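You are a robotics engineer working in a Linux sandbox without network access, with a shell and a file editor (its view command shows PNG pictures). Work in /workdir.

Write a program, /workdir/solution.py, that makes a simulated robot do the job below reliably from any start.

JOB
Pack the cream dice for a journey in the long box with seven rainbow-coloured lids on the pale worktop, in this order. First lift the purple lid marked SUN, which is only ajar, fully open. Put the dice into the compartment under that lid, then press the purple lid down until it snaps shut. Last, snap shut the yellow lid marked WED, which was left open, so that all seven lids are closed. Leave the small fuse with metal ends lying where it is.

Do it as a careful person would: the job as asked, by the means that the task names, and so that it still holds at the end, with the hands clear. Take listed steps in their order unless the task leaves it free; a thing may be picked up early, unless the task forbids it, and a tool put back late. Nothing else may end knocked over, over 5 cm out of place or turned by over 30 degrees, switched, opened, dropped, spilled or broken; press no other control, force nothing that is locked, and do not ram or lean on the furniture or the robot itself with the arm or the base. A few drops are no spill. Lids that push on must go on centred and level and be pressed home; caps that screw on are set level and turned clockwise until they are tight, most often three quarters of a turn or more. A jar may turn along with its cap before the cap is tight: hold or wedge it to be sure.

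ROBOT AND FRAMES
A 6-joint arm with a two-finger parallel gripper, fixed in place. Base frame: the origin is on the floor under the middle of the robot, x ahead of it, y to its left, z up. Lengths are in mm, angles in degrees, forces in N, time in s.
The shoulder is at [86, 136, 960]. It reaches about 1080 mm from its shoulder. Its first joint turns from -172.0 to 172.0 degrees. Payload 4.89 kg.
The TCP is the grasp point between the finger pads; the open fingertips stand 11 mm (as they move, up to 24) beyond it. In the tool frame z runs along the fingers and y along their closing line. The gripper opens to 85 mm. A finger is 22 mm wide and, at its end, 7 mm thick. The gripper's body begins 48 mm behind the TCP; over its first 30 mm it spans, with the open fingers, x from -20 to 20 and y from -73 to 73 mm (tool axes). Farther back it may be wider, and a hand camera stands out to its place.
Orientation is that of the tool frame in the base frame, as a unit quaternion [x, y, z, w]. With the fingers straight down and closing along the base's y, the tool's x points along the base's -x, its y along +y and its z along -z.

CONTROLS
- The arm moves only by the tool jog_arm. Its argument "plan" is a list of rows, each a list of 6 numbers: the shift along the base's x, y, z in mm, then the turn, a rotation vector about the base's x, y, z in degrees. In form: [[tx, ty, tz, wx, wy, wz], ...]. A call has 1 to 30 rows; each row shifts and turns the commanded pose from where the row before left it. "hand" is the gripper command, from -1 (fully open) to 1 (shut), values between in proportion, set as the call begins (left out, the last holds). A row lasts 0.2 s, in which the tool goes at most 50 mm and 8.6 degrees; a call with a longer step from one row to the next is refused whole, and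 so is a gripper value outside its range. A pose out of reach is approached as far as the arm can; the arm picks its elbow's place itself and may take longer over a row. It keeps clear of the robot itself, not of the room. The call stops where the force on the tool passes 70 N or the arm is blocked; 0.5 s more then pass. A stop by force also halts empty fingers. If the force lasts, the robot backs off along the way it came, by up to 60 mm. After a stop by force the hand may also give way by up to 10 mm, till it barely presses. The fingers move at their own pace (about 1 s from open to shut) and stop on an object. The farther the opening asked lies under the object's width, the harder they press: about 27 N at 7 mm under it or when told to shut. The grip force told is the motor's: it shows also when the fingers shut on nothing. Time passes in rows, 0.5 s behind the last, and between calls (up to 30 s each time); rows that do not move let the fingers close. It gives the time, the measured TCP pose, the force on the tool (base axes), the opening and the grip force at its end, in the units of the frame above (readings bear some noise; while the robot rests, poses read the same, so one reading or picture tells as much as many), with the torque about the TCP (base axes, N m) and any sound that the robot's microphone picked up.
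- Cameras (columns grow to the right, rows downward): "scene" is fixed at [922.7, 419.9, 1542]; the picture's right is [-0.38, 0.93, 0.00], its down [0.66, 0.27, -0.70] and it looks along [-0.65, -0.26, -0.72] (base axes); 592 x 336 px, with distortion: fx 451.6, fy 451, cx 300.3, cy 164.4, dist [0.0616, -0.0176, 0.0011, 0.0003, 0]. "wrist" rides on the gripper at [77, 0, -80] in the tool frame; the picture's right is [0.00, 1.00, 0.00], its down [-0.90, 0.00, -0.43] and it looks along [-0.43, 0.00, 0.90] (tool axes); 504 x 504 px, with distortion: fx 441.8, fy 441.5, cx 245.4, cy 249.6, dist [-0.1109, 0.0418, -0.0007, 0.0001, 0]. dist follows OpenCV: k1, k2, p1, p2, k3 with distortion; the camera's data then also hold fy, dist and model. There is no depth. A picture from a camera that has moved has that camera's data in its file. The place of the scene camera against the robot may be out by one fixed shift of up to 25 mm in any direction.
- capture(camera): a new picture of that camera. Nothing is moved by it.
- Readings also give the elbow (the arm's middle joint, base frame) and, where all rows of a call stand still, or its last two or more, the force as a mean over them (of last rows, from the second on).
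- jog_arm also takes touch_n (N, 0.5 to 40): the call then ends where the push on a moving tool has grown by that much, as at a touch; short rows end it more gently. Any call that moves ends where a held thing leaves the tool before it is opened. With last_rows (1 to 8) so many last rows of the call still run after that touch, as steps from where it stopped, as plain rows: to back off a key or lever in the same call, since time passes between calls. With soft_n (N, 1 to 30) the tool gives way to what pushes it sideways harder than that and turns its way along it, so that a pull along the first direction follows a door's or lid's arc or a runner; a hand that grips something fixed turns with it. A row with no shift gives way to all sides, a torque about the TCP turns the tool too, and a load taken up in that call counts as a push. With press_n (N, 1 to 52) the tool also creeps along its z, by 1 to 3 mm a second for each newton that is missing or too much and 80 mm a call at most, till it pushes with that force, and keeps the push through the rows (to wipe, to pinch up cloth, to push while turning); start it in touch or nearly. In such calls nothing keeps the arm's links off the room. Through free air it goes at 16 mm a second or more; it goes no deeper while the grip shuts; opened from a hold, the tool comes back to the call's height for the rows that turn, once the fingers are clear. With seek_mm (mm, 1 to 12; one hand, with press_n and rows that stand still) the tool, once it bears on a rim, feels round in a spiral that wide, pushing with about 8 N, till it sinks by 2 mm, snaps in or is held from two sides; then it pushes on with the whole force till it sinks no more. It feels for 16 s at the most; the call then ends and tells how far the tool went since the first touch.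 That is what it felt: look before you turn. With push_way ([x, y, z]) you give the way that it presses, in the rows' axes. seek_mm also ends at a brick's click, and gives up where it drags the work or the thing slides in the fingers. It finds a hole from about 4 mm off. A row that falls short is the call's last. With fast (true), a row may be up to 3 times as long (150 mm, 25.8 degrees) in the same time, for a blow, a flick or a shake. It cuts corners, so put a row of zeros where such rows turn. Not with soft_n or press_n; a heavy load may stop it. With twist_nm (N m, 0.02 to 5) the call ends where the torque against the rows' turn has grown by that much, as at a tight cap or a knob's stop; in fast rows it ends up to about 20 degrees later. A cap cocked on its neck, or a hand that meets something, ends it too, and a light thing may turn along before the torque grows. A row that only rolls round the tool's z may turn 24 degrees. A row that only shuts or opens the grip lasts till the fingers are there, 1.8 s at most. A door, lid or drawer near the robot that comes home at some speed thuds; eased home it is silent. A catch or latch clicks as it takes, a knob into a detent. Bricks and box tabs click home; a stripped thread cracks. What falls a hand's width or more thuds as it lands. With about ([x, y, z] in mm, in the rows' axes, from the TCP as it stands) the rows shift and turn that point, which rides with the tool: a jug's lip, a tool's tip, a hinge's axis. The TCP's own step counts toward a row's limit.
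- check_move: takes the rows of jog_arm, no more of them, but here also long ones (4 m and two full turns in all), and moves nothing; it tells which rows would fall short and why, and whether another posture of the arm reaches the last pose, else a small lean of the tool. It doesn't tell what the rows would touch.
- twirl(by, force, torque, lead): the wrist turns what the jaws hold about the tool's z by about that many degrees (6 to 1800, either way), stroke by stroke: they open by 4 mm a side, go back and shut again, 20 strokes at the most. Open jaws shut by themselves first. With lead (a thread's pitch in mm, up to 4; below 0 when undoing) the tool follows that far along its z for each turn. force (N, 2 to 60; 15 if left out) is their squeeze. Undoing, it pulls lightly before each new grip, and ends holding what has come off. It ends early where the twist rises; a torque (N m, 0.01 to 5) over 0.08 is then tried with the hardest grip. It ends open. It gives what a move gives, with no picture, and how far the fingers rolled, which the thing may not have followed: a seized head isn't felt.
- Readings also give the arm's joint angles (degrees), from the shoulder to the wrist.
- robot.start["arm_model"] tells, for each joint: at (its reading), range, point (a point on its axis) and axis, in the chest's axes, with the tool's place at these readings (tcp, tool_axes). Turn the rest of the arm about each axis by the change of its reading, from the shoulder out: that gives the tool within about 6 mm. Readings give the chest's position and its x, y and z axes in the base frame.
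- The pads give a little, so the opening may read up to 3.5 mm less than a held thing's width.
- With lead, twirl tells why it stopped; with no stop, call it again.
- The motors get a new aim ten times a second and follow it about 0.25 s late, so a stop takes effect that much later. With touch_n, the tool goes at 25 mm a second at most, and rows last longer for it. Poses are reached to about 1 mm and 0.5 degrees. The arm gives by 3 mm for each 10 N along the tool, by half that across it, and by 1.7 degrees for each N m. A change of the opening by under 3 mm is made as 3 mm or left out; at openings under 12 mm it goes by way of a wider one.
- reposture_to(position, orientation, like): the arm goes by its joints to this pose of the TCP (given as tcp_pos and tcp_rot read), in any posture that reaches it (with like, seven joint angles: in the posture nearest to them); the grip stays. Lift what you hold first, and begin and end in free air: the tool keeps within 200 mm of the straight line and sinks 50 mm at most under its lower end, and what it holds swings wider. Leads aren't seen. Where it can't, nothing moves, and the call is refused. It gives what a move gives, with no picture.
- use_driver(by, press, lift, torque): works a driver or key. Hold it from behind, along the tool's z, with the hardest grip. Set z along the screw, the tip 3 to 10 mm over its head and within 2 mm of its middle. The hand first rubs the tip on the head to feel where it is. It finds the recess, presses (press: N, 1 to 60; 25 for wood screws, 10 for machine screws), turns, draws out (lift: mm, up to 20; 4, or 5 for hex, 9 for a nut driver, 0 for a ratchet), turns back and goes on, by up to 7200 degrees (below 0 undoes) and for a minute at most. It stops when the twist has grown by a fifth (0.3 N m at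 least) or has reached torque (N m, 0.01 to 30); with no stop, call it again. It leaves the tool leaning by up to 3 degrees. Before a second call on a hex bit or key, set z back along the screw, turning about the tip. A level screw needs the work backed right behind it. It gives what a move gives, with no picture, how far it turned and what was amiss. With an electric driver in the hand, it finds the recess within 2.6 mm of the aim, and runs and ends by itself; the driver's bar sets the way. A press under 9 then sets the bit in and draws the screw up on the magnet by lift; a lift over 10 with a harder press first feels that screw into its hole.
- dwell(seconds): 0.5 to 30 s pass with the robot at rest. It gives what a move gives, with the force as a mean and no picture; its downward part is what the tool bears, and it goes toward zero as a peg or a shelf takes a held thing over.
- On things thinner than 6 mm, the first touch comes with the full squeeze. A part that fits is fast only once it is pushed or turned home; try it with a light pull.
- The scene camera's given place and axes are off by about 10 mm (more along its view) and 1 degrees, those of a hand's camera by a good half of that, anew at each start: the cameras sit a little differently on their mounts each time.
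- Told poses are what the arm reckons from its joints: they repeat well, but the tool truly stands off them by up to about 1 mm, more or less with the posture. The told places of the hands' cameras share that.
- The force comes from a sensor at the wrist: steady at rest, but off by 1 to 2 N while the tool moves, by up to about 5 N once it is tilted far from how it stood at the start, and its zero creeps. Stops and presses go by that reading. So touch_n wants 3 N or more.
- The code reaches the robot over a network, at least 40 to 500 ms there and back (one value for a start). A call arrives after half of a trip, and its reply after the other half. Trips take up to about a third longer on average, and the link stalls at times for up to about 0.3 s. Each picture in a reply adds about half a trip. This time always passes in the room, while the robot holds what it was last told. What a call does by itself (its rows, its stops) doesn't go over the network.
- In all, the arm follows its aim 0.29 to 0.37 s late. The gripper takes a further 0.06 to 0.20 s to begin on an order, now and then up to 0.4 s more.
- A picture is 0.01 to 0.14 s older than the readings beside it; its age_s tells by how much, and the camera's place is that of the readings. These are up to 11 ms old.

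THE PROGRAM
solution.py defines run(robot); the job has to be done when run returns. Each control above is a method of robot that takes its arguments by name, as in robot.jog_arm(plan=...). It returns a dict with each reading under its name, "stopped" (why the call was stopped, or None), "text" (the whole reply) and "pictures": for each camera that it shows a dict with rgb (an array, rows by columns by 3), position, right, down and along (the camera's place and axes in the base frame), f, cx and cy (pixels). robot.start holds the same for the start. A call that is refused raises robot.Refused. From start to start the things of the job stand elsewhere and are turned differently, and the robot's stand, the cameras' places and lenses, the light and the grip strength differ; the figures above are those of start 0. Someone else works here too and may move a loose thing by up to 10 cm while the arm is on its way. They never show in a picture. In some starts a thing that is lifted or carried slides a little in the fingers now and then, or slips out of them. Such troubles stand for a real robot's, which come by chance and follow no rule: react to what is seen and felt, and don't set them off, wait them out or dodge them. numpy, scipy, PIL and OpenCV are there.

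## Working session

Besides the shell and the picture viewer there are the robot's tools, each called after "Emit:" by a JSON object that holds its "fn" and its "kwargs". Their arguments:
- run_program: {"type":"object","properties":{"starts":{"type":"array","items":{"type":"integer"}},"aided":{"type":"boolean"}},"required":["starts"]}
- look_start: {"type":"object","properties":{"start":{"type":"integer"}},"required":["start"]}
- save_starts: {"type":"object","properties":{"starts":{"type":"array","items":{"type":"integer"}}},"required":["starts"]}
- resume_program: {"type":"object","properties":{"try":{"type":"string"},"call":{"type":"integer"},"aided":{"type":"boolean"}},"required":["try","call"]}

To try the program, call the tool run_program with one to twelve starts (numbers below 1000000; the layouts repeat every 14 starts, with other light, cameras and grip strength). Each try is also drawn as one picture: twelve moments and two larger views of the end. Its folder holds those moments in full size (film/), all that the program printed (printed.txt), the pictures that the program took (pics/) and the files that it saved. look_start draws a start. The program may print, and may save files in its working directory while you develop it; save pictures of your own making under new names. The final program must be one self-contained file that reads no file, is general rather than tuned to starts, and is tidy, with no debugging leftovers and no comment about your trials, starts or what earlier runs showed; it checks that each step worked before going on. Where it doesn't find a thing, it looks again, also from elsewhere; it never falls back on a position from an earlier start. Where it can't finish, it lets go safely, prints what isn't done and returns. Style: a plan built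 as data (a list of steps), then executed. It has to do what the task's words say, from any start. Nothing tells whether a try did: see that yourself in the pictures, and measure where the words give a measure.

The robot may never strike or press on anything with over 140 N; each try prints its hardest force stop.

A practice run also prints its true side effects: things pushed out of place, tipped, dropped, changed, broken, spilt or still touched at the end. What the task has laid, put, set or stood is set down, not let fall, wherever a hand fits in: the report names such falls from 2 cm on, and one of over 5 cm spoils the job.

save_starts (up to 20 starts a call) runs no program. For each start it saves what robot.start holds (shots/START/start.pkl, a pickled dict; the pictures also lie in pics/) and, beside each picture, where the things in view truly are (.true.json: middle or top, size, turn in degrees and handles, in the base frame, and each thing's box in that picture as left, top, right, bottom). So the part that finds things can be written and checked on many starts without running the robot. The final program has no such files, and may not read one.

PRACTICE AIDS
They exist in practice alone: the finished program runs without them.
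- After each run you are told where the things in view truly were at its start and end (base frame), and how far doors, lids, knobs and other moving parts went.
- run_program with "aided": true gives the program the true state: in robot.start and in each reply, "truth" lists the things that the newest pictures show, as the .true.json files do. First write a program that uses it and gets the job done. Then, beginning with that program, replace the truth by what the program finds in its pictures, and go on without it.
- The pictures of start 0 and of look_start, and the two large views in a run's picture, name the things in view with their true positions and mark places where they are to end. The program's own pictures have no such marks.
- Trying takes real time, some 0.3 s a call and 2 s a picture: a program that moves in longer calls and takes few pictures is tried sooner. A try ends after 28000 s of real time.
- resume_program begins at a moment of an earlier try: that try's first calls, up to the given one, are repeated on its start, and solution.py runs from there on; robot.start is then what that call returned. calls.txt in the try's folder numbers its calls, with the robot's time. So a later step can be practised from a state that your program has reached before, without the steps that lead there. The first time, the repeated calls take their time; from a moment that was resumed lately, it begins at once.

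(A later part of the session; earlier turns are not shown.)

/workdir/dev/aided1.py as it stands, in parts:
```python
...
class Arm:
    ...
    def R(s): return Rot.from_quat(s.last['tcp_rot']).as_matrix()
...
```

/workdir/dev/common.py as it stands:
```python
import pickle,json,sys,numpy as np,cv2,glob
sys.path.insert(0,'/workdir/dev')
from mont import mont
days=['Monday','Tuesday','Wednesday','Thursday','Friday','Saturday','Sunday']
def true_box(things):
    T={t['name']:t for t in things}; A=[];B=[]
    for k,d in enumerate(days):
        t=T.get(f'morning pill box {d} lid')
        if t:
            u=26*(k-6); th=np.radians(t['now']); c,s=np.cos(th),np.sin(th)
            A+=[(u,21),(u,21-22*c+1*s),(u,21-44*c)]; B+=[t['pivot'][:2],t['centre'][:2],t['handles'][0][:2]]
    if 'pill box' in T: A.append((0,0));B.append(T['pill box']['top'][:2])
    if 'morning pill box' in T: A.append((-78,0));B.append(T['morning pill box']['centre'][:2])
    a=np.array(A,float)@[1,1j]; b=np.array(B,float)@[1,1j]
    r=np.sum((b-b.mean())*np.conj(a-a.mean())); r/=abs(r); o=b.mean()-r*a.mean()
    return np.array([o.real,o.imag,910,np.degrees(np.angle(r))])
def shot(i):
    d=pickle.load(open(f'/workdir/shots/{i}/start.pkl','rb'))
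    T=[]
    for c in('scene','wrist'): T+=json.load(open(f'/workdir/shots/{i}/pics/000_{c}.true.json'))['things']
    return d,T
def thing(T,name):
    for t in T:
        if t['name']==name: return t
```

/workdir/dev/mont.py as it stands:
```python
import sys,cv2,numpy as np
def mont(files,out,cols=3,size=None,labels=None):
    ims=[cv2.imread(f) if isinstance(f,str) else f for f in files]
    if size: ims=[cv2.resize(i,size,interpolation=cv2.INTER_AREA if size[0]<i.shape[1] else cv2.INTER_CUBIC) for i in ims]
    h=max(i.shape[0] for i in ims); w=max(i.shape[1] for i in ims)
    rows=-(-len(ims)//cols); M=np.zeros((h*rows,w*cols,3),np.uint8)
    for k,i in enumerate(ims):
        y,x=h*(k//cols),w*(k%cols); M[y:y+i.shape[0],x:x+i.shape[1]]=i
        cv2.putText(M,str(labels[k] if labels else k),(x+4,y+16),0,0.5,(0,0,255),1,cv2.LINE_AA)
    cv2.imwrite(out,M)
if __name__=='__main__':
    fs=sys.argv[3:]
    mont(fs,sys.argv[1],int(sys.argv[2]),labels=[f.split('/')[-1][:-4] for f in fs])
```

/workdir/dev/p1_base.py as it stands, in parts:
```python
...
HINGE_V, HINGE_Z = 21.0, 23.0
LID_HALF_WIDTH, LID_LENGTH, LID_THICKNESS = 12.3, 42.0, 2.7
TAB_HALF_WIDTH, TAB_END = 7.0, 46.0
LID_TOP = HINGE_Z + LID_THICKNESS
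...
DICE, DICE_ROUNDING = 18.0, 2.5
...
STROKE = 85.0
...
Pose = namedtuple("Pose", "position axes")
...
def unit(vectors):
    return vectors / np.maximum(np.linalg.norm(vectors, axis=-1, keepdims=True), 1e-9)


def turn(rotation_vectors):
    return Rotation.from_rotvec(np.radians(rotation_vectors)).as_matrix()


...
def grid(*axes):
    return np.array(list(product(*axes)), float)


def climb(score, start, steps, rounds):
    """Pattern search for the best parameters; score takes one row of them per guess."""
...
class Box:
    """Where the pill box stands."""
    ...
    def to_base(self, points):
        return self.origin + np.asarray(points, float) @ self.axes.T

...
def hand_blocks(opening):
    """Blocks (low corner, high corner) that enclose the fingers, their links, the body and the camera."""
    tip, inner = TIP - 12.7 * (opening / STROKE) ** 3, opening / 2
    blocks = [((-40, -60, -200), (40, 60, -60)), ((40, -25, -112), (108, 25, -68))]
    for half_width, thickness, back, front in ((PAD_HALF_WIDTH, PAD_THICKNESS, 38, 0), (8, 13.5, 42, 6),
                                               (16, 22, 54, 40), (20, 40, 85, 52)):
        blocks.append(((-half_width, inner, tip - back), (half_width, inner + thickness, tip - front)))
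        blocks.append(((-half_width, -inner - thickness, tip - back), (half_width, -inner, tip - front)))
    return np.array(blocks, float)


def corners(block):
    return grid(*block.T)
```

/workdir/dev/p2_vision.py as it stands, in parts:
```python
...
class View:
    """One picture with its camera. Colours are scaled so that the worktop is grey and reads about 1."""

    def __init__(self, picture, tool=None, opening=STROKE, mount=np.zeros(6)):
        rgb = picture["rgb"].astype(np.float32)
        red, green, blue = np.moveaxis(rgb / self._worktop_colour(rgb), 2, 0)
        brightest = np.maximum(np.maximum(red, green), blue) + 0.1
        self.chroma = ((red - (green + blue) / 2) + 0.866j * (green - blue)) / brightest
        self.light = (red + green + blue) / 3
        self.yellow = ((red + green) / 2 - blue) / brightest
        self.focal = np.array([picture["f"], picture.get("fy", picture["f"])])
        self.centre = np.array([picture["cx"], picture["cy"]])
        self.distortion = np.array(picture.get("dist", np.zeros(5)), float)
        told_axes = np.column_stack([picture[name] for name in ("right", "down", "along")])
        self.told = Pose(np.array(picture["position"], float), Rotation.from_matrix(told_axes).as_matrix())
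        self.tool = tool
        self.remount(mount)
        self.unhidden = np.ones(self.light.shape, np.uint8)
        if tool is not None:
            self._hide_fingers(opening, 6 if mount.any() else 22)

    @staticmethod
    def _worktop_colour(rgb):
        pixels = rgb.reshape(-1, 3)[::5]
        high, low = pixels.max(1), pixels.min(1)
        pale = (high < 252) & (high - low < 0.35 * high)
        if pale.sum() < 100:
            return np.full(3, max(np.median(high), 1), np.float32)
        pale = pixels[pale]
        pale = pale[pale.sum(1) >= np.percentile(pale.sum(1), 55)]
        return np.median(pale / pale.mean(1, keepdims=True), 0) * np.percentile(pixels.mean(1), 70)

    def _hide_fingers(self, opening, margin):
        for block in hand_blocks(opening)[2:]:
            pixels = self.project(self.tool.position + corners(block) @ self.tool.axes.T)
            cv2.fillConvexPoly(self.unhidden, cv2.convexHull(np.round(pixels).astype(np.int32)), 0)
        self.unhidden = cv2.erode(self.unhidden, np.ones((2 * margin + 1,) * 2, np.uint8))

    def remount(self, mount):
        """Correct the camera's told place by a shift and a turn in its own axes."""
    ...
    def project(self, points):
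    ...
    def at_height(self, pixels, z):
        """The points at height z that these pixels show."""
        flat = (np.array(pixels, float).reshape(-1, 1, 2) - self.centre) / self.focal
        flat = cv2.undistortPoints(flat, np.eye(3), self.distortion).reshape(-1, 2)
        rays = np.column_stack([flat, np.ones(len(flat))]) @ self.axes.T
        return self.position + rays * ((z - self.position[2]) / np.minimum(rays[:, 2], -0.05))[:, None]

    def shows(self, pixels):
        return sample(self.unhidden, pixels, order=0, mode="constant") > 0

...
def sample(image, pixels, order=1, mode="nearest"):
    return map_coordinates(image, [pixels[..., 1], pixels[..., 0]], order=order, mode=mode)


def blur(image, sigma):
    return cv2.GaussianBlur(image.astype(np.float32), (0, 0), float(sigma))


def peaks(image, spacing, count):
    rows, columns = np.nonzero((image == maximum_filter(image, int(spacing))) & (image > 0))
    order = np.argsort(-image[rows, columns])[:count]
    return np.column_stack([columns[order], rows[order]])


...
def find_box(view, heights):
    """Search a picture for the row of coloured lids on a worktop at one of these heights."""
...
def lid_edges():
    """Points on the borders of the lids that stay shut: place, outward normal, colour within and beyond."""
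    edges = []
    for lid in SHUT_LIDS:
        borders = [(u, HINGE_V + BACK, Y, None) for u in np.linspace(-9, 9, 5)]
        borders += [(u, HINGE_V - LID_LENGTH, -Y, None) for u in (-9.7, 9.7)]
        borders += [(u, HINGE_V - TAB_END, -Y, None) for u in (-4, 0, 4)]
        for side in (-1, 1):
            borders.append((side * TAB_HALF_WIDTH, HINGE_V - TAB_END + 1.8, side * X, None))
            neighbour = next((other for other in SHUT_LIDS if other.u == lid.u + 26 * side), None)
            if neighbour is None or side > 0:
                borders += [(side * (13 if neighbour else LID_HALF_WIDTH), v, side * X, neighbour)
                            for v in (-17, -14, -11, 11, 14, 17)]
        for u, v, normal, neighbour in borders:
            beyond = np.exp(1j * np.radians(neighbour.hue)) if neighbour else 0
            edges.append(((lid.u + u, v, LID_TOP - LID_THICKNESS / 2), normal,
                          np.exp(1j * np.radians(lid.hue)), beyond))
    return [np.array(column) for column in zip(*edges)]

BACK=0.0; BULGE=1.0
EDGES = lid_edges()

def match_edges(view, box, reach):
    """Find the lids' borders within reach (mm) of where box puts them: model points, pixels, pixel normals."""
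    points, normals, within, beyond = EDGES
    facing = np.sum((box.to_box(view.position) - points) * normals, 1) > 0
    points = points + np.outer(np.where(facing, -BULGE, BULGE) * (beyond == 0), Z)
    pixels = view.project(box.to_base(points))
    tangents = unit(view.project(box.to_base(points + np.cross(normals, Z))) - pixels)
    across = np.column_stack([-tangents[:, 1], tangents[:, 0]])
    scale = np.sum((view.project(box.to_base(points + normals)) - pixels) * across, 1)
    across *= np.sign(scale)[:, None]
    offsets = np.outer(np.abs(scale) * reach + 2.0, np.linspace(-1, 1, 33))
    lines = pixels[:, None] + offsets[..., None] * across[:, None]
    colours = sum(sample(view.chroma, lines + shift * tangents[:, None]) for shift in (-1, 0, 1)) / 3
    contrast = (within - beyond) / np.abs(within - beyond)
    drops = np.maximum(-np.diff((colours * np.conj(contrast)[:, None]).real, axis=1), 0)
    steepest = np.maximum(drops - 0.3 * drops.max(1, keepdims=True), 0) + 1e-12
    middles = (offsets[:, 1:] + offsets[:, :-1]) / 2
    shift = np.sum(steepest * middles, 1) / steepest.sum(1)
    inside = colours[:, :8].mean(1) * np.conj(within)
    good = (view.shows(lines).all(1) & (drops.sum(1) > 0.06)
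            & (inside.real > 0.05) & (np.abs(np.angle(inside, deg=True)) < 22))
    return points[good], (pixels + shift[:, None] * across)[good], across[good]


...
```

View /workdir/m.png

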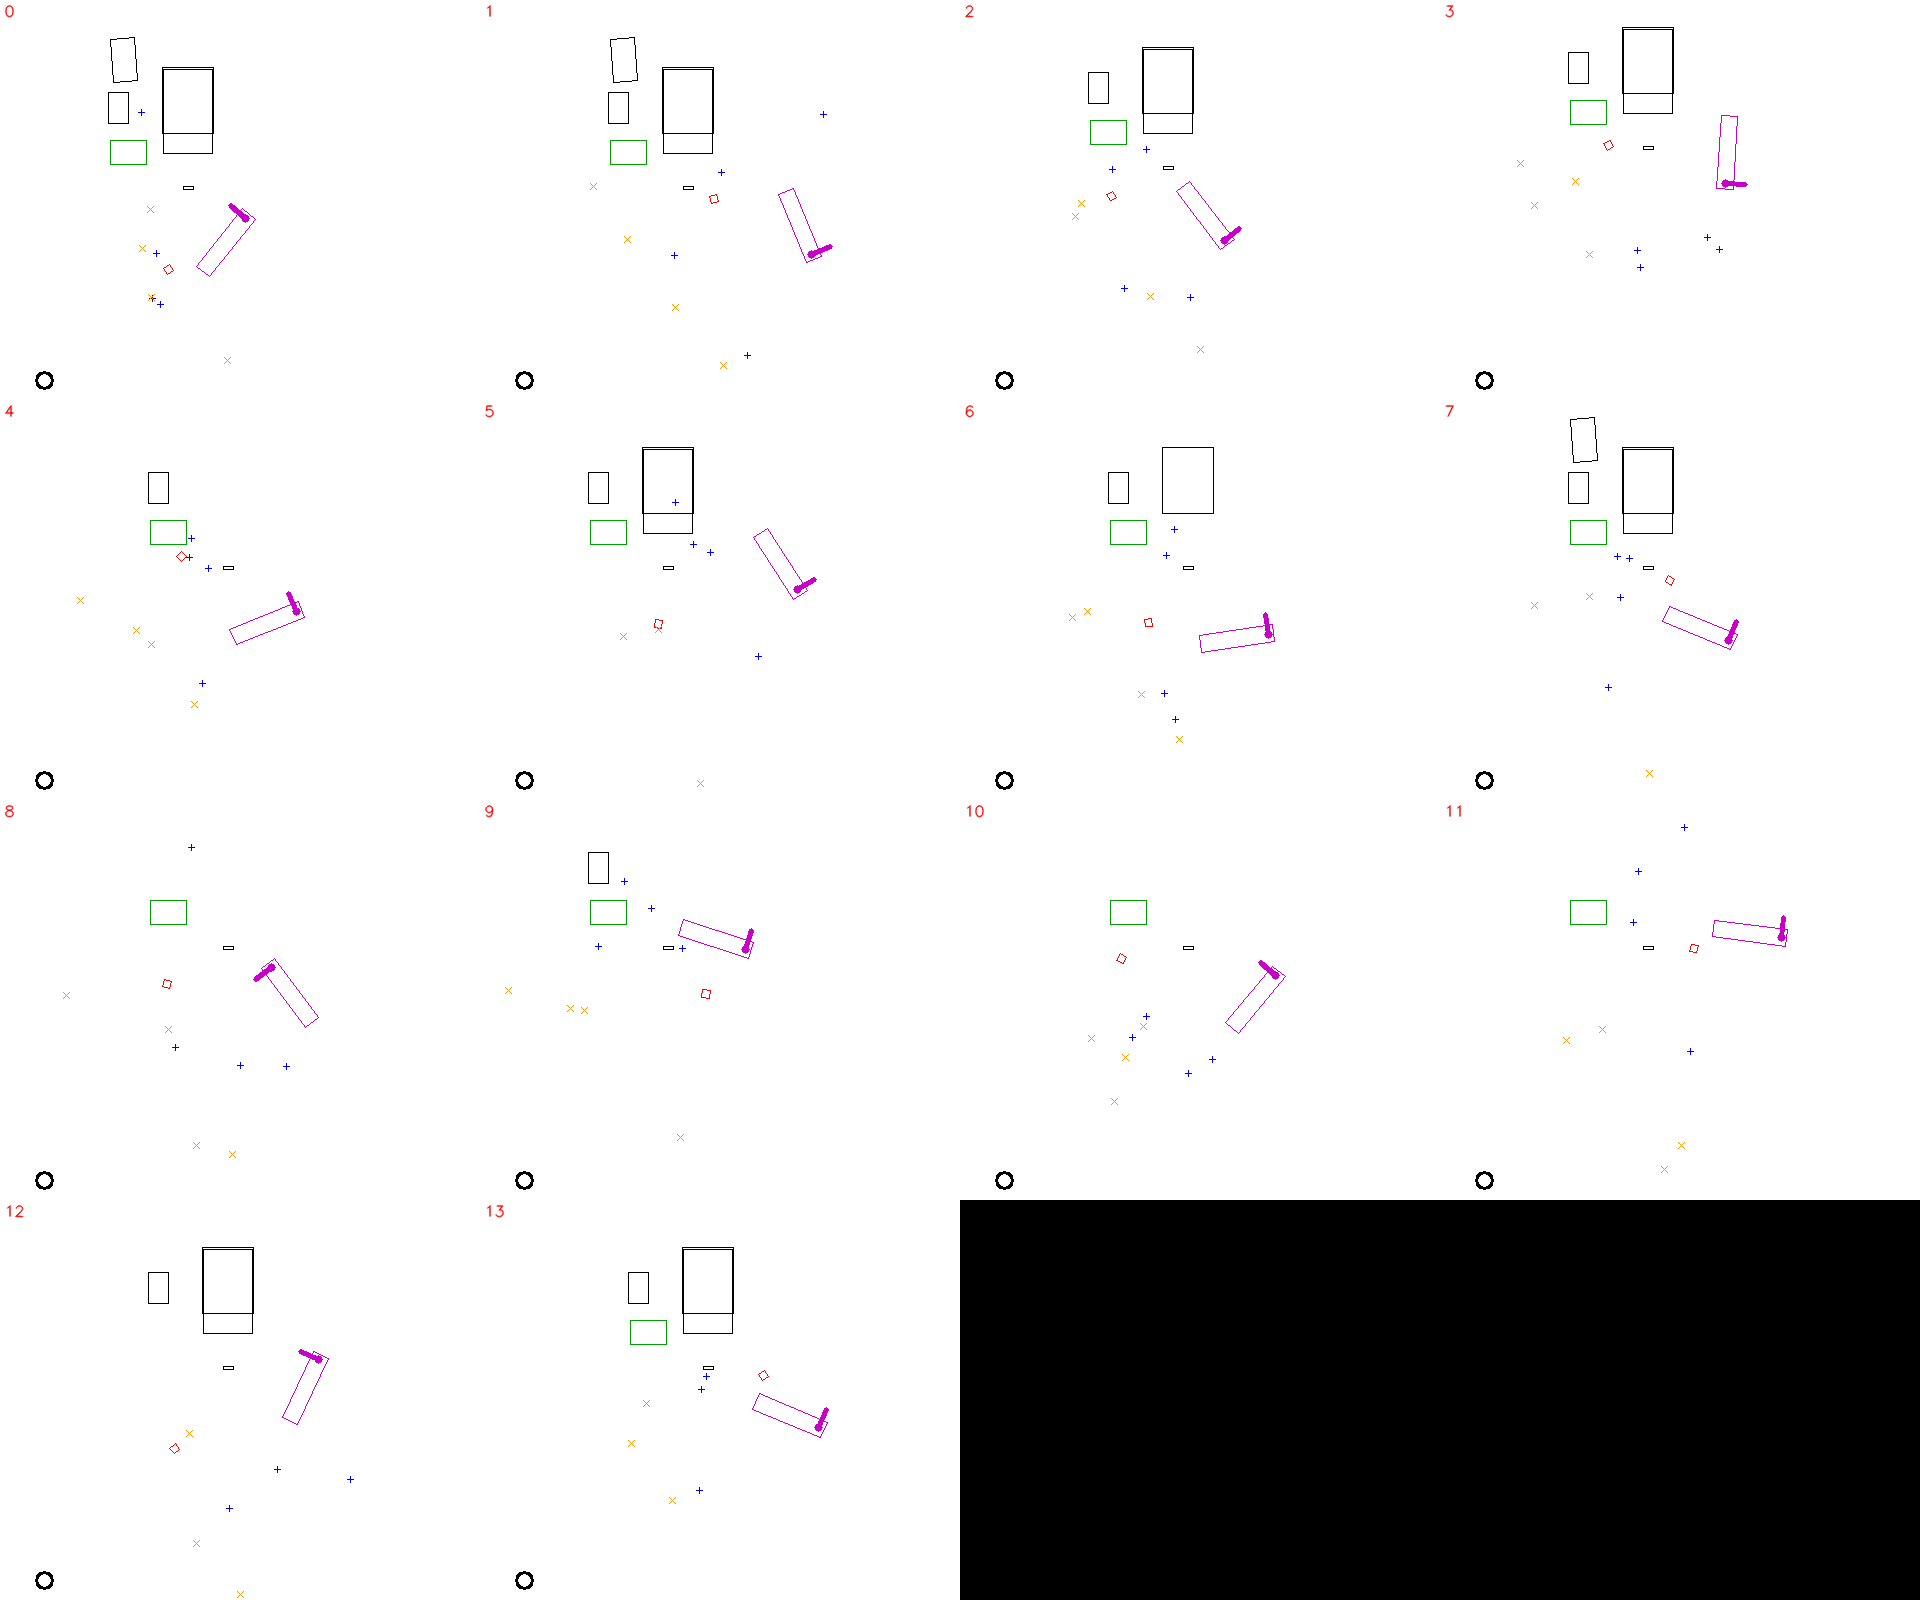

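```bash
cd /workdir && cat > dev/t4.py <<'E'
from common import *
exec(open('dev/p1_base.py').read()+open('dev/p2_vision.py').read())
ims=[];lab=[]
for i in range(54):
    d,T=shot(i); v=View(d['pictures']['scene']); p=np.array(d['tcp_pos']); R=Rotation.from_quat(d['tcp_rot']).as_matrix()
    c=v.project(p+R@(0,0,-70))
    if not(90<c[0]<500 and 90<c[1]<246): continue
    k=3; im=cv2.resize(np.clip(255*(d['pictures']['scene']['rgb'][...,::-1]/255.)**.6,0,255).astype(np.uint8),None,fx=k,fy=k,interpolation=cv2.INTER_CUBIC)
    for b in hand_blocks(85):
        cv2.polylines(im,[cv2.convexHull((v.project(p+corners(b)@R.T)*k).astype(np.int32))],True,(0,0,255),1)
    c=(c*k).astype(int); ims.append(im[max(0,c[1]-270):c[1]+270,c[0]-240:c[0]+240]); lab.append(i)
print(lab)
mont(ims[:8],'m.png',4,None,lab)
E
python3 dev/t4.py
```

```text
[15, 17, 23, 25, 49]
```

View /workdir/m.png

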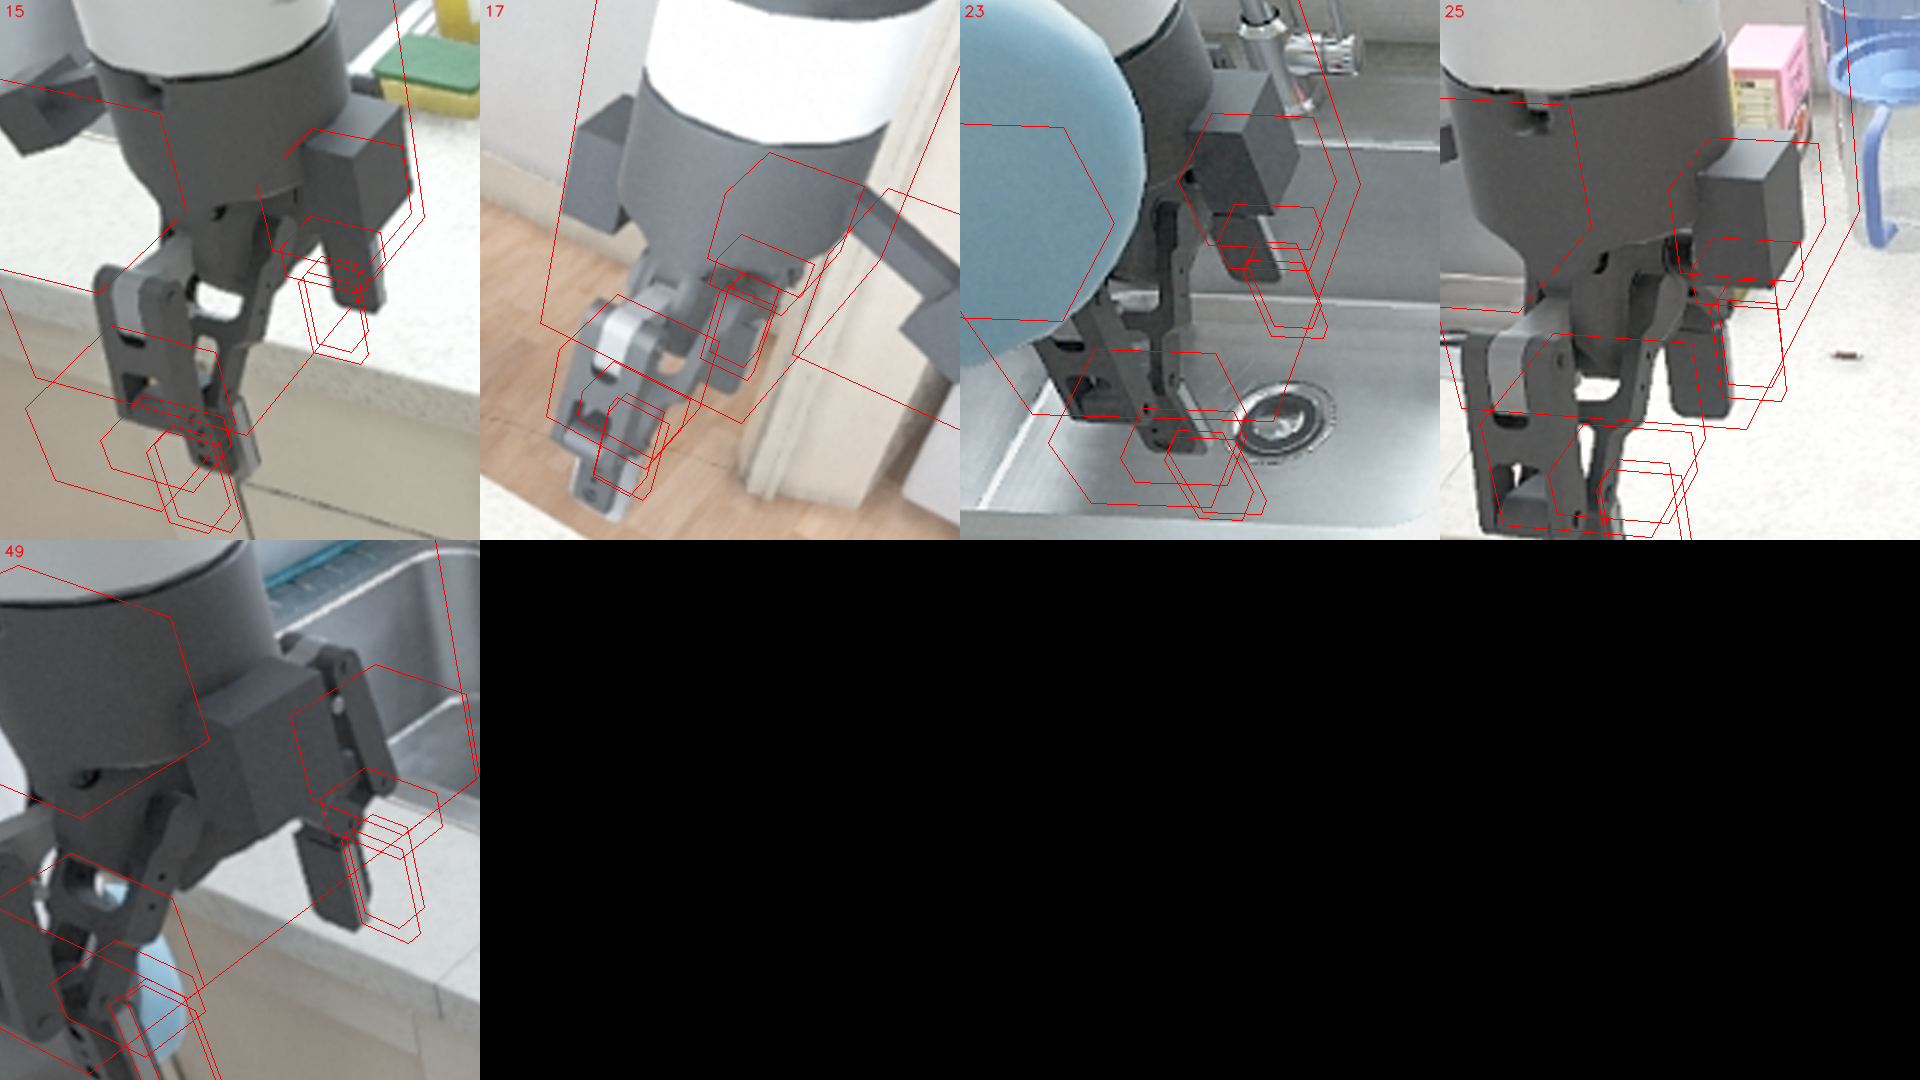

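```bash
cd /workdir && python3 - <<'E'
s=open('dev/p1_base.py').read()
s=s.replace("12.3, 42.0, 2.7","12.1, 42.2, 2.7").replace("7.0, 46.0","7.0, 45.8")
s=s.replace("blocks = [((-40, -60, -200), (40, 60, -60)), ((40, -25, -112), (108, 25, -68))]","blocks = [((-62, -42, -200), (42, 42, -85)), ((40, -25, -120), (108, 25, -68))]")
s=s.replace("(16, 22, 54, 40), (20, 40, 85, 52)):","(16, 22, 54, 40), (20, 62 - 0.75 * inner, 105, 52)):")
open('dev/p1_base.py','w').write(s)
s=open('dev/p2_vision.py').read()
s=s.replace("HINGE_V + BACK","HINGE_V").replace("BACK=0.0; BULGE=1.0\n","\n").replace("np.where(facing, -BULGE, BULGE)","np.where(facing, -0.7, 0.7)")
open('dev/p2_vision.py','w').write(s)
E
cat > dev/p3_dice.py <<'E'


# ---------------------------------------------------------------- seeing the dice

def dice_edges():
    """Points along the axes of the dice's twelve rounded edges, with the two faces that meet there."""
    core = DICE / 2 - DICE_ROUNDING
    edges = [(core * (i * first + j * second + k * along), i * first, j * second)
             for along, first, second in ((X, Y, Z), (Y, Z, X), (Z, X, Y))
             for i, j, k in product((-1, 1), (-1, 1), (-0.9, -0.3, 0.3, 0.9))]
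    return [np.array(column) for column in zip(*edges)]


DICE_EDGES = dice_edges()
PIP_RING = np.array([(0, 0, 9), (4.5, 0, 9), (-4.5, 0, 9), (0, 4.5, 9), (0, -4.5, 9)]) * DICE / 18


def dice_likeness(view, centres, axes):
    """For each guess of the dice's pose: how well the picture shows a cream thing of that outline, with its pip."""
    points, first, second = (part @ axes.transpose(0, 2, 1) for part in DICE_EDGES)
    points = points + centres[:, None]
    rays = unit(points - view.position)
    a, b = np.sum(first * rays, -1, keepdims=True), np.sum(second * rays, -1, keepdims=True)
    outward, on_outline = unit(abs(b) * first + abs(a) * second), (a * b < 0)[..., 0]
    step = max(0.7, 1.2 * np.linalg.norm(centres[0] - view.position) / view.focal[0])
    within, beyond = (view.project(points + (DICE_ROUNDING + side) * outward) for side in (-step, step))
    yellow, light = sample(view.yellow, within), sample(view.light, within)
    yellower = (yellow - sample(view.yellow, beyond)) / 0.07
    shade = np.log((light + 0.05) / (sample(view.light, beyond) + 0.05)) / 0.25
    cream = np.abs(sample(view.chroma, within) - 0.12 * np.exp(0.9j)) < 0.2
    evidence = cream * (0.6 * np.tanh(np.maximum(yellower, -0.25 * yellower)) + 0.4 * np.tanh(np.abs(shade)))
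    weights = on_outline * view.shows(within) * view.shows(beyond)
    outline = np.sum(evidence * weights, 1) / np.maximum(weights.sum(1), 14)
    top = sample(view.light, view.project(centres[:, None] + PIP_RING @ axes.transpose(0, 2, 1)))
    pip = np.clip(1 - top[:, 0] / (top[:, 1:].min(1) + 0.02), 0, 0.7)
    return outline * (1 + pip)


def fit_dice(views, centre, reach, free_height=False):
    """The pose of a dice lying flat within reach (mm) of centre, and its likeness."""
    def score(rows):
        return np.mean([dice_likeness(view, centre + rows[:, :3], turn(rows[:, 3:] * Z)) for view in views], 0)

    shifts = np.linspace(-reach, reach, 7)
    rows = grid(shifts, shifts, [0], np.arange(0, 90, 15))
    row, value = climb(score, rows[np.argmax(score(rows))], (reach / 5, reach / 5, 2 * free_height, 6), 9)
    return Pose(centre + row[:3], turn(row[3] * Z)), value


def find_dice(view, ground):
    """Places where the picture may show the dice lying at this height: (pose, likeness), the best first."""
    size = DICE * view.focal[0] * -view.axes[2, 2] / max(view.position[2] - ground, 60)
    cream = np.clip(view.yellow, 0, 0.2) * (np.abs(view.chroma) < 0.35) * (view.light > 0.2)
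    blobs = blur(cream, 0.3 * size) - blur(cream, 0.8 * size)
    pips = blur(view.light, 0.2 * size) - blur(view.light, 0.06 * size)
    calm = blur((np.abs(view.chroma) < 0.2) & (view.light > 0.45), 0.7 * size)
    found = []
    for cue, height, count in ((blobs, DICE / 2, 14), (pips, DICE, 8)):
        for place in view.at_height(peaks(cue * view.unhidden * (calm > CALM) * calm ** 3, 1.5 * size, count), ground + height):
            found.append(fit_dice([view], np.append(place[:2], ground + DICE / 2), 6))
    return sorted(found, key=lambda f: -f[1])
CALM=0.5
E
cat > dev/t_dice.py <<'E'
from common import *
import time
exec(open('dev/p1_base.py').read()+open('dev/p2_vision.py').read()+open('dev/p3_dice.py').read())
np.set_printoptions(precision=1,suppress=True,linewidth=150)
ims=[];lab=[]
for cam in('scene','wrist'):
  out=[]
  for i in range(54):
    d,T=shot(i); D=np.array(thing(T,'wooden dice')['centre'])
    v=View(d['pictures'][cam],None if cam=='scene' else Pose(np.array(d['tcp_pos']),Rotation.from_quat(d['tcp_rot']).as_matrix()))
    vis=v.shows(v.project(D[None]))[0]
    t=time.time(); F=find_dice(v,910); t=time.time()-t
    hit=[k for k,f in enumerate(F) if np.linalg.norm(f[0].position-D)<50]
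    fal=[f for f in F if np.linalg.norm(f[0].position-D)>=50 and np.hypot(*f[0].position[:2])<1100]
    out.append(f"{i}:{'%.2f'%F[hit[0]][1] if hit else 'MISS' if vis else '-'}/{fal[0][1] if fal else 0:.2f}")
    if fal and (fal[0][1]>(F[hit[0]][1] if hit else 0.5)):
        c=v.project(fal[0][0].position); ims.append(cv2.resize(cv2.getRectSubPix(d['pictures'][cam]['rgb'][...,::-1].copy(),(60,60),tuple(map(float,c))),(180,180))); lab.append(f'{i}{cam[0]} {fal[0][1]:.2f}')
  print(cam,' '.join(out),t)
if ims: mont(ims[:40],'m.png',8,None,lab)
E
python3 dev/t_dice.py
```

```text
scene 0:0.66/0.55 1:0.57/0.80 2:0.73/0.61 3:0.69/0.72 4:0.92/0.61 5:0.97/0.69 6:0.72/0.53 7:0.88/0.62 8:0.73/0.64 9:1.00/0.56 10:0.58/0.88 11:0.51/0.82 12:MISS/0.53 13:0.75/0.91 14:0.44/0.74 15:0.69/0.66 16:0.99/0.81 17:0.52/0.72 18:0.72/0.60 19:0.80/0.62 20:0.59/0.59 21:MISS/0.82 22:0.73/0.51 23:1.09/0.69 24:0.66/0.87 25:0.76/0.59 26:MISS/0.77 27:0.72/0.90 28:0.69/0.78 29:MISS/0.70 30:0.67/0.66 31:0.77/0.53 32:0.80/0.52 33:0.90/0.65 34:0.67/0.59 35:0.82/0.56 36:MISS/0.76 37:0.94/0.60 38:0.58/0.61 39:0.99/0.67 40:MISS/0.71 41:0.78/0.66 42:1.02/0.52 43:0.77/0.51 44:0.50/0.45 45:0.60/0.45 46:0.87/0.54 47:0.41/0.61 48:0.65/0.55 49:0.75/0.59 50:0.93/0.50 51:0.88/0.41 52:0.67/0.74 53:0.59/0.72 0.5048191547393799
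wrist 0:-/0.70 1:0.88/0.45 2:0.81/0.43 3:0.80/0.46 4:0.90/0.41 5:0.82/0.44 6:0.90/0.53 7:0.90/0.47 8:0.77/0.45 9:-/0.53 10:-/0.67 11:-/0.57 12:0.77/0.44 13:0.92/0.44 14:0.80/0.65 15:-/0.79 16:0.34/0.80 17:1.01/0.46 18:-/0.57 19:0.73/0.47 20:0.83/0.60 21:-/0.79 22:-/0.76 23:0.65/0.48 24:0.83/0.48 25:-/0.82 26:0.25/0.65 27:0.12/0.50 28:0.94/0.42 29:0.95/0.46 30:0.88/0.46 31:0.99/0.63 32:0.86/0.64 33:0.73/0.47 34:-/0.70 35:0.83/0.45 36:0.83/0.46 37:-/0.76 38:0.77/0.46 39:-/0.42 40:-/0.67 41:0.21/0.47 42:0.73/0.43 43:0.99/0.54 44:-/0.65 45:-/0.57 46:0.96/0.46 47:-/0.70 48:0.95/0.38 49:-/0.70 50:-/0.59 51:0.89/0.47 52:-/0.57 53:-/0.45 0.509967565536499
```

View /workdir/m.png

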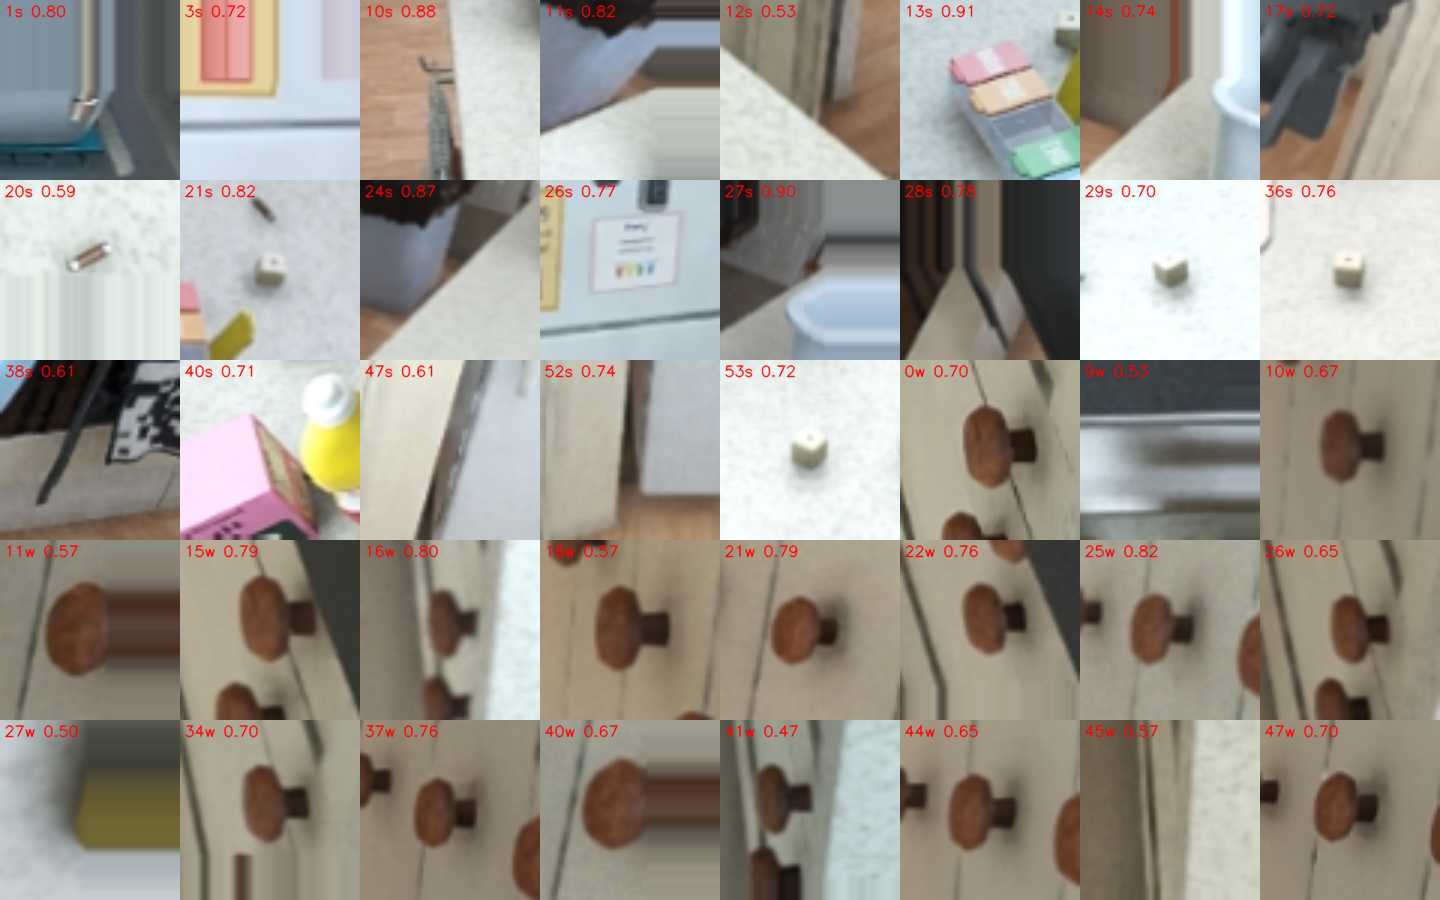

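```bash
cd /workdir && cat > dev/t5.py <<'E'
from common import *
exec(open('dev/p1_base.py').read()+open('dev/p2_vision.py').read())
np.set_printoptions(precision=3,suppress=True,linewidth=150)
for run in ('008_start0','008_start2','004_start6'):
    L=[l for l in pickle.load(open(f'runs/{run}/log.pkl','rb')) if l['cam']=='wrist']
    print(run)
    for l in L[::2]:
        rgb=l['pic']['rgb'].astype(np.float32); c=View._worktop_colour(rgb)
        print('  ',l['tag'].ljust(8),c/c.mean(),c.mean().round(),'mean',rgb.mean((0,1)).round(), 'finger',rgb[495:,2:10].mean((0,1)).round())
E
python3 dev/t5.py
```

```text
008_start0
   sA330    [0.969 1.02  1.011] 207.0 mean [163. 165. 160.] finger [35. 38. 38.]
   sA+      [0.969 1.018 1.013] 224.0 mean [182. 186. 181.] finger [39. 41. 41.]
   sB190    [0.977 1.02  1.003] 198.0 mean [165. 170. 167.] finger [48. 53. 55.]
   sB+      [0.975 1.02  1.005] 194.0 mean [162. 167. 163.] finger [55. 61. 64.]
   opened   [0.971 1.018 1.011] 217.0 mean [176. 190. 189.] finger [36. 37. 38.]
   d200     [0.97  1.018 1.012] 201.0 mean [147. 146. 137.] finger [31. 32. 32.]
   daround  [0.97  1.019 1.011] 183.0 mean [130. 127. 117.] finger [28. 30. 30.]
   lift15   [0.97  1.019 1.011] 193.0 mean [132. 129. 120.] finger [29. 30. 31.]
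   over90   [0.972 1.019 1.01 ] 198.0 mean [146. 159. 161.] finger [33. 35. 35.]
   in       [0.97  1.019 1.011] 191.0 mean [121. 141. 145.] finger [34. 37. 37.]
   placedA  [0.971 1.018 1.011] 207.0 mean [163. 177. 180.] finger [33. 36. 35.]
   behind   [0.976 1.02  1.004] 198.0 mean [162. 172. 169.] finger [150. 147. 132.]
   behind   [0.976 1.021 1.003] 196.0 mean [157. 161. 159.] finger [146. 148. 146.]
008_start2
   sA330    [0.967 1.027 1.007] 224.0 mean [171. 176. 170.] finger [32. 34. 31.]
   sA+      [0.966 1.026 1.009] 198.0 mean [159. 167. 165.] finger [27. 28. 27.]
   sB190    [0.969 1.028 1.003] 185.0 mean [149. 156. 151.] finger [25. 27. 26.]
   sB+      [0.969 1.028 1.003] 215.0 mean [171. 180. 174.] finger [28. 28. 27.]
   opened   [0.966 1.026 1.008] 197.0 mean [151. 156. 153.] finger [28. 30. 28.]
   d200     [0.965 1.029 1.005] 203.0 mean [174. 186. 180.] finger [27. 29. 28.]
   daround  [0.966 1.029 1.005] 205.0 mean [162. 173. 168.] finger [32. 36. 35.]
   lift15   [0.968 1.029 1.003] 217.0 mean [172. 182. 177.] finger [33. 36. 36.]
   over90   [0.967 1.028 1.006] 191.0 mean [137. 138. 134.] finger [30. 32. 30.]
   in       [0.964 1.029 1.007] 180.0 mean [128. 130. 125.] finger [31. 33. 31.]
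   placedA  [0.966 1.027 1.007] 198.0 mean [151. 155. 151.] finger [30. 32. 30.]
   behind   [0.966 1.028 1.006] 193.0 mean [143. 152. 152.] finger [31. 32. 31.]
   behind   [0.967 1.026 1.006] 201.0 mean [153. 162. 158.] finger [30. 33. 33.]
004_start6
   above    [0.962 1.016 1.022] 196.0 mean [136. 142. 139.] finger [23. 23. 22.]
   beside   [0.96  1.016 1.024] 196.0 mean [137. 143. 140.] finger [26. 26. 25.]
   70       [0.962 1.017 1.021] 227.0 mean [162. 173. 175.] finger [29. 29. 28.]
   115      [0.961 1.015 1.024] 228.0 mean [161. 175. 184.] finger [30. 32. 30.]
   125      [0.96  1.014 1.026] 214.0 mean [153. 165. 176.] finger [29. 30. 29.]
   up       [0.962 1.015 1.023] 229.0 mean [166. 179. 185.] finger [29. 29. 29.]
   over     [0.964 1.017 1.018] 197.0 mean [131. 149. 159.] finger [34. 38. 40.]
   out      [0.967 1.018 1.015] 203.0 mean [144. 151. 152.] finger [35. 38. 40.]
   behind   [0.962 1.016 1.022] 206.0 mean [146. 156. 169.] finger [29. 31. 31.]
   15       [0.962 1.018 1.02 ] 185.0 mean [126. 132. 133.] finger [26. 28. 27.]
   done     [0.963 1.017 1.02 ] 210.0 mean [146. 152. 151.] finger [28. 29. 28.]
   behind   [0.963 1.016 1.021] 220.0 mean [158. 166. 158.] finger [29. 31. 33.]
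   15       [0.966 1.017 1.017] 155.0 mean [126. 126. 120.] finger [27. 28. 27.]
   done     [0.963 1.016 1.021] 208.0 mean [143. 145. 140.] finger [26. 27. 27.]
```

```bash
cd /workdir && python3 - <<'E'
s=open('dev/p2_vision.py').read()
s=s.replace('''    def __init__(self, picture, tool=None, opening=STROKE, mount=np.zeros(6)):
        rgb = picture["rgb"].astype(np.float32)
        red, green, blue = np.moveaxis(rgb / self._worktop_colour(rgb), 2, 0)
''','''    def __init__(self, picture, tool=None, opening=STROKE, mount=np.zeros(6), cast=None):
        rgb = picture["rgb"].astype(np.float32)
        self.cast = self._colour_cast(rgb) if cast is None else cast
        red, green, blue = np.moveaxis(rgb / self.cast / max(np.percentile(rgb[::3, ::3, 1], 70), 1), 2, 0)
''')
a=s.index("    @staticmethod\n    def _worktop_colour"); b=s.index("    def _hide_fingers")
s=s[:a]+'''    @staticmethod
    def _colour_cast(rgb):
        pixels = rgb.reshape(-1, 3)[::5]
        high, low = pixels.max(1), pixels.min(1)
        pale = pixels[(high < 252) & (high - low < 0.35 * high)]
        if len(pale) < 100:
            return np.ones(3)
        pale = pale[pale.sum(1) >= np.percentile(pale.sum(1), 55)]
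        return np.median(pale / pale.mean(1, keepdims=True), 0)

'''+s[b:]
open('dev/p2_vision.py','w').write(s)
s=open('dev/p3_dice.py').read()
a=s.index("def find_dice")
s=s[:a]+'''def find_dice(view, box):
    """Places near the box where the picture may show the dice lying on the worktop: (likeness, pose)."""
    ground = box.origin[2]
    size = DICE * view.focal[0] * -view.axes[2, 2] / max(view.position[2] - ground, 60)
    cream = np.clip(view.yellow, 0, 0.2) * (np.abs(view.chroma) < 0.35) * (view.light > 0.2)
    bare = ((np.abs(view.chroma) < 0.07) & (view.light > 0.55)).astype(np.float32)
    around = blur(bare, 1.1 * size)
    blobs = blur(cream, 0.3 * size) - blur(cream, 0.8 * size)
    pips = blur(view.light, 0.2 * size) - blur(view.light, 0.06 * size)
    found = []
    for cue, height in ((blobs, DICE / 2), (pips, DICE)):
        pixels = peaks(cue * view.unhidden * around ** 2, 1.5 * size, 20)
        places = [p for p in view.at_height(pixels, ground + height) if np.linalg.norm(p - box.origin) < 600]
        for place in places[:8]:
            dice, likeness = fit_dice([view], np.append(place[:2], ground + DICE / 2), 6)
            ring = dice.position + turn(np.outer(np.arange(0, 360, 10), Z)) @ (26, 0, -DICE / 2)
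            ring = view.project(ring)
            ring = ring[view.shows(ring)]
            found.append((likeness * min(sample(bare, ring).sum() / max(0.5 * len(ring), 6), 1), dice))
    return sorted(found, key=lambda f: -f[0])
'''
open('dev/p3_dice.py','w').write(s)
E
cat > dev/t_dice.py <<'E'
from common import *
import time
exec(open('dev/p1_base.py').read()+open('dev/p2_vision.py').read()+open('dev/p3_dice.py').read())
np.set_printoptions(precision=1,suppress=True,linewidth=150)
ims=[];lab=[]
for cam in('scene','wrist'):
  out=[]
  for i in range(54):
    d,T=shot(i); D=np.array(thing(T,'wooden dice')['centre']); tb=Box(*true_box(T))
    v=View(d['pictures'][cam],None if cam=='scene' else Pose(np.array(d['tcp_pos']),Rotation.from_quat(d['tcp_rot']).as_matrix()))
    vis=v.shows(v.project(D[None]))[0]
    if not vis: continue
    if cam=='scene':
        b,s=find_box(v,[900,920])
        if s>0.55: v.position=v.position+tb.to_base((-78,0,0))-b.to_base((-78,0,0))
    t=time.time(); F=find_dice(v,tb); t=time.time()-t
    hit=[k for k,f in enumerate(F) if np.linalg.norm(f[1].position-D)<50]
    fal=[f for f in F if np.linalg.norm(f[1].position-D)>=50]
    out.append(f"{i}:{'%.2f'%F[hit[0]][0] if hit else 'MISS'}/{fal[0][0] if fal else 0:.2f}")
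    if not hit or fal and fal[0][0]>min(F[hit[0]][0],0.55):
        for p,l in((D,'T'),(fal[0][1].position,'F')):
            c=v.project(p); ims.append(cv2.resize(cv2.getRectSubPix(d['pictures'][cam]['rgb'][...,::-1].copy(),(60,60),tuple(map(float,c))),(150,150))); lab.append(f'{i}{cam[0]}{l}')
  print(cam,' '.join(out),t)
if ims: mont(ims[:60],'m.png',10,None,lab)
E
python3 dev/t_dice.py
```

```text
scene 0:MISS/0.51 1:0.57/0.58 2:0.72/0.68 3:0.68/0.70 4:0.91/0.65 5:0.97/0.63 6:0.72/0.66 7:0.89/0.59 8:0.73/0.65 9:1.00/0.51 10:0.58/0.47 11:0.51/0.63 12:0.67/0.47 13:0.77/0.55 14:0.44/0.67 15:0.69/0.64 16:0.98/0.73 17:0.52/0.47 18:0.72/0.46 19:0.80/0.61 20:0.59/0.60 21:0.82/0.60 22:0.74/0.43 23:1.09/0.69 24:0.67/0.65 25:0.76/0.64 26:MISS/0.54 27:0.72/0.64 28:0.68/0.49 29:0.70/0.49 30:0.67/0.52 31:0.74/0.52 32:0.80/0.64 33:0.90/0.57 34:0.67/0.61 35:0.80/0.57 36:0.77/0.63 37:0.95/0.62 38:0.60/0.61 39:0.99/0.48 40:MISS/0.61 41:0.80/0.51 42:1.02/0.54 43:0.77/0.47 44:0.49/0.53 45:0.62/0.38 46:0.88/0.54 47:0.41/0.58 48:0.72/0.69 49:0.75/0.58 50:0.93/0.52 51:0.88/0.57 52:0.67/0.52 53:0.71/0.42 0.27814412117004395
wrist 1:0.88/0.41 2:0.81/0.40 4:0.89/0.48 5:0.82/0.37 6:0.90/0.38 7:0.90/0.53 8:0.77/0.45 12:0.77/0.37 13:0.92/0.41 14:0.79/0.41 17:1.01/0.42 19:0.73/0.58 20:0.83/0.31 23:0.65/0.46 24:0.83/0.44 28:0.94/0.43 29:0.95/0.42 30:0.88/0.63 31:0.98/0.63 32:0.87/0.87 33:0.73/0.58 35:0.83/0.41 36:0.83/0.43 38:0.77/0.32 42:0.72/0.39 46:0.96/0.34 48:0.95/0.43 51:0.89/0.55 0.31310462951660156
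```

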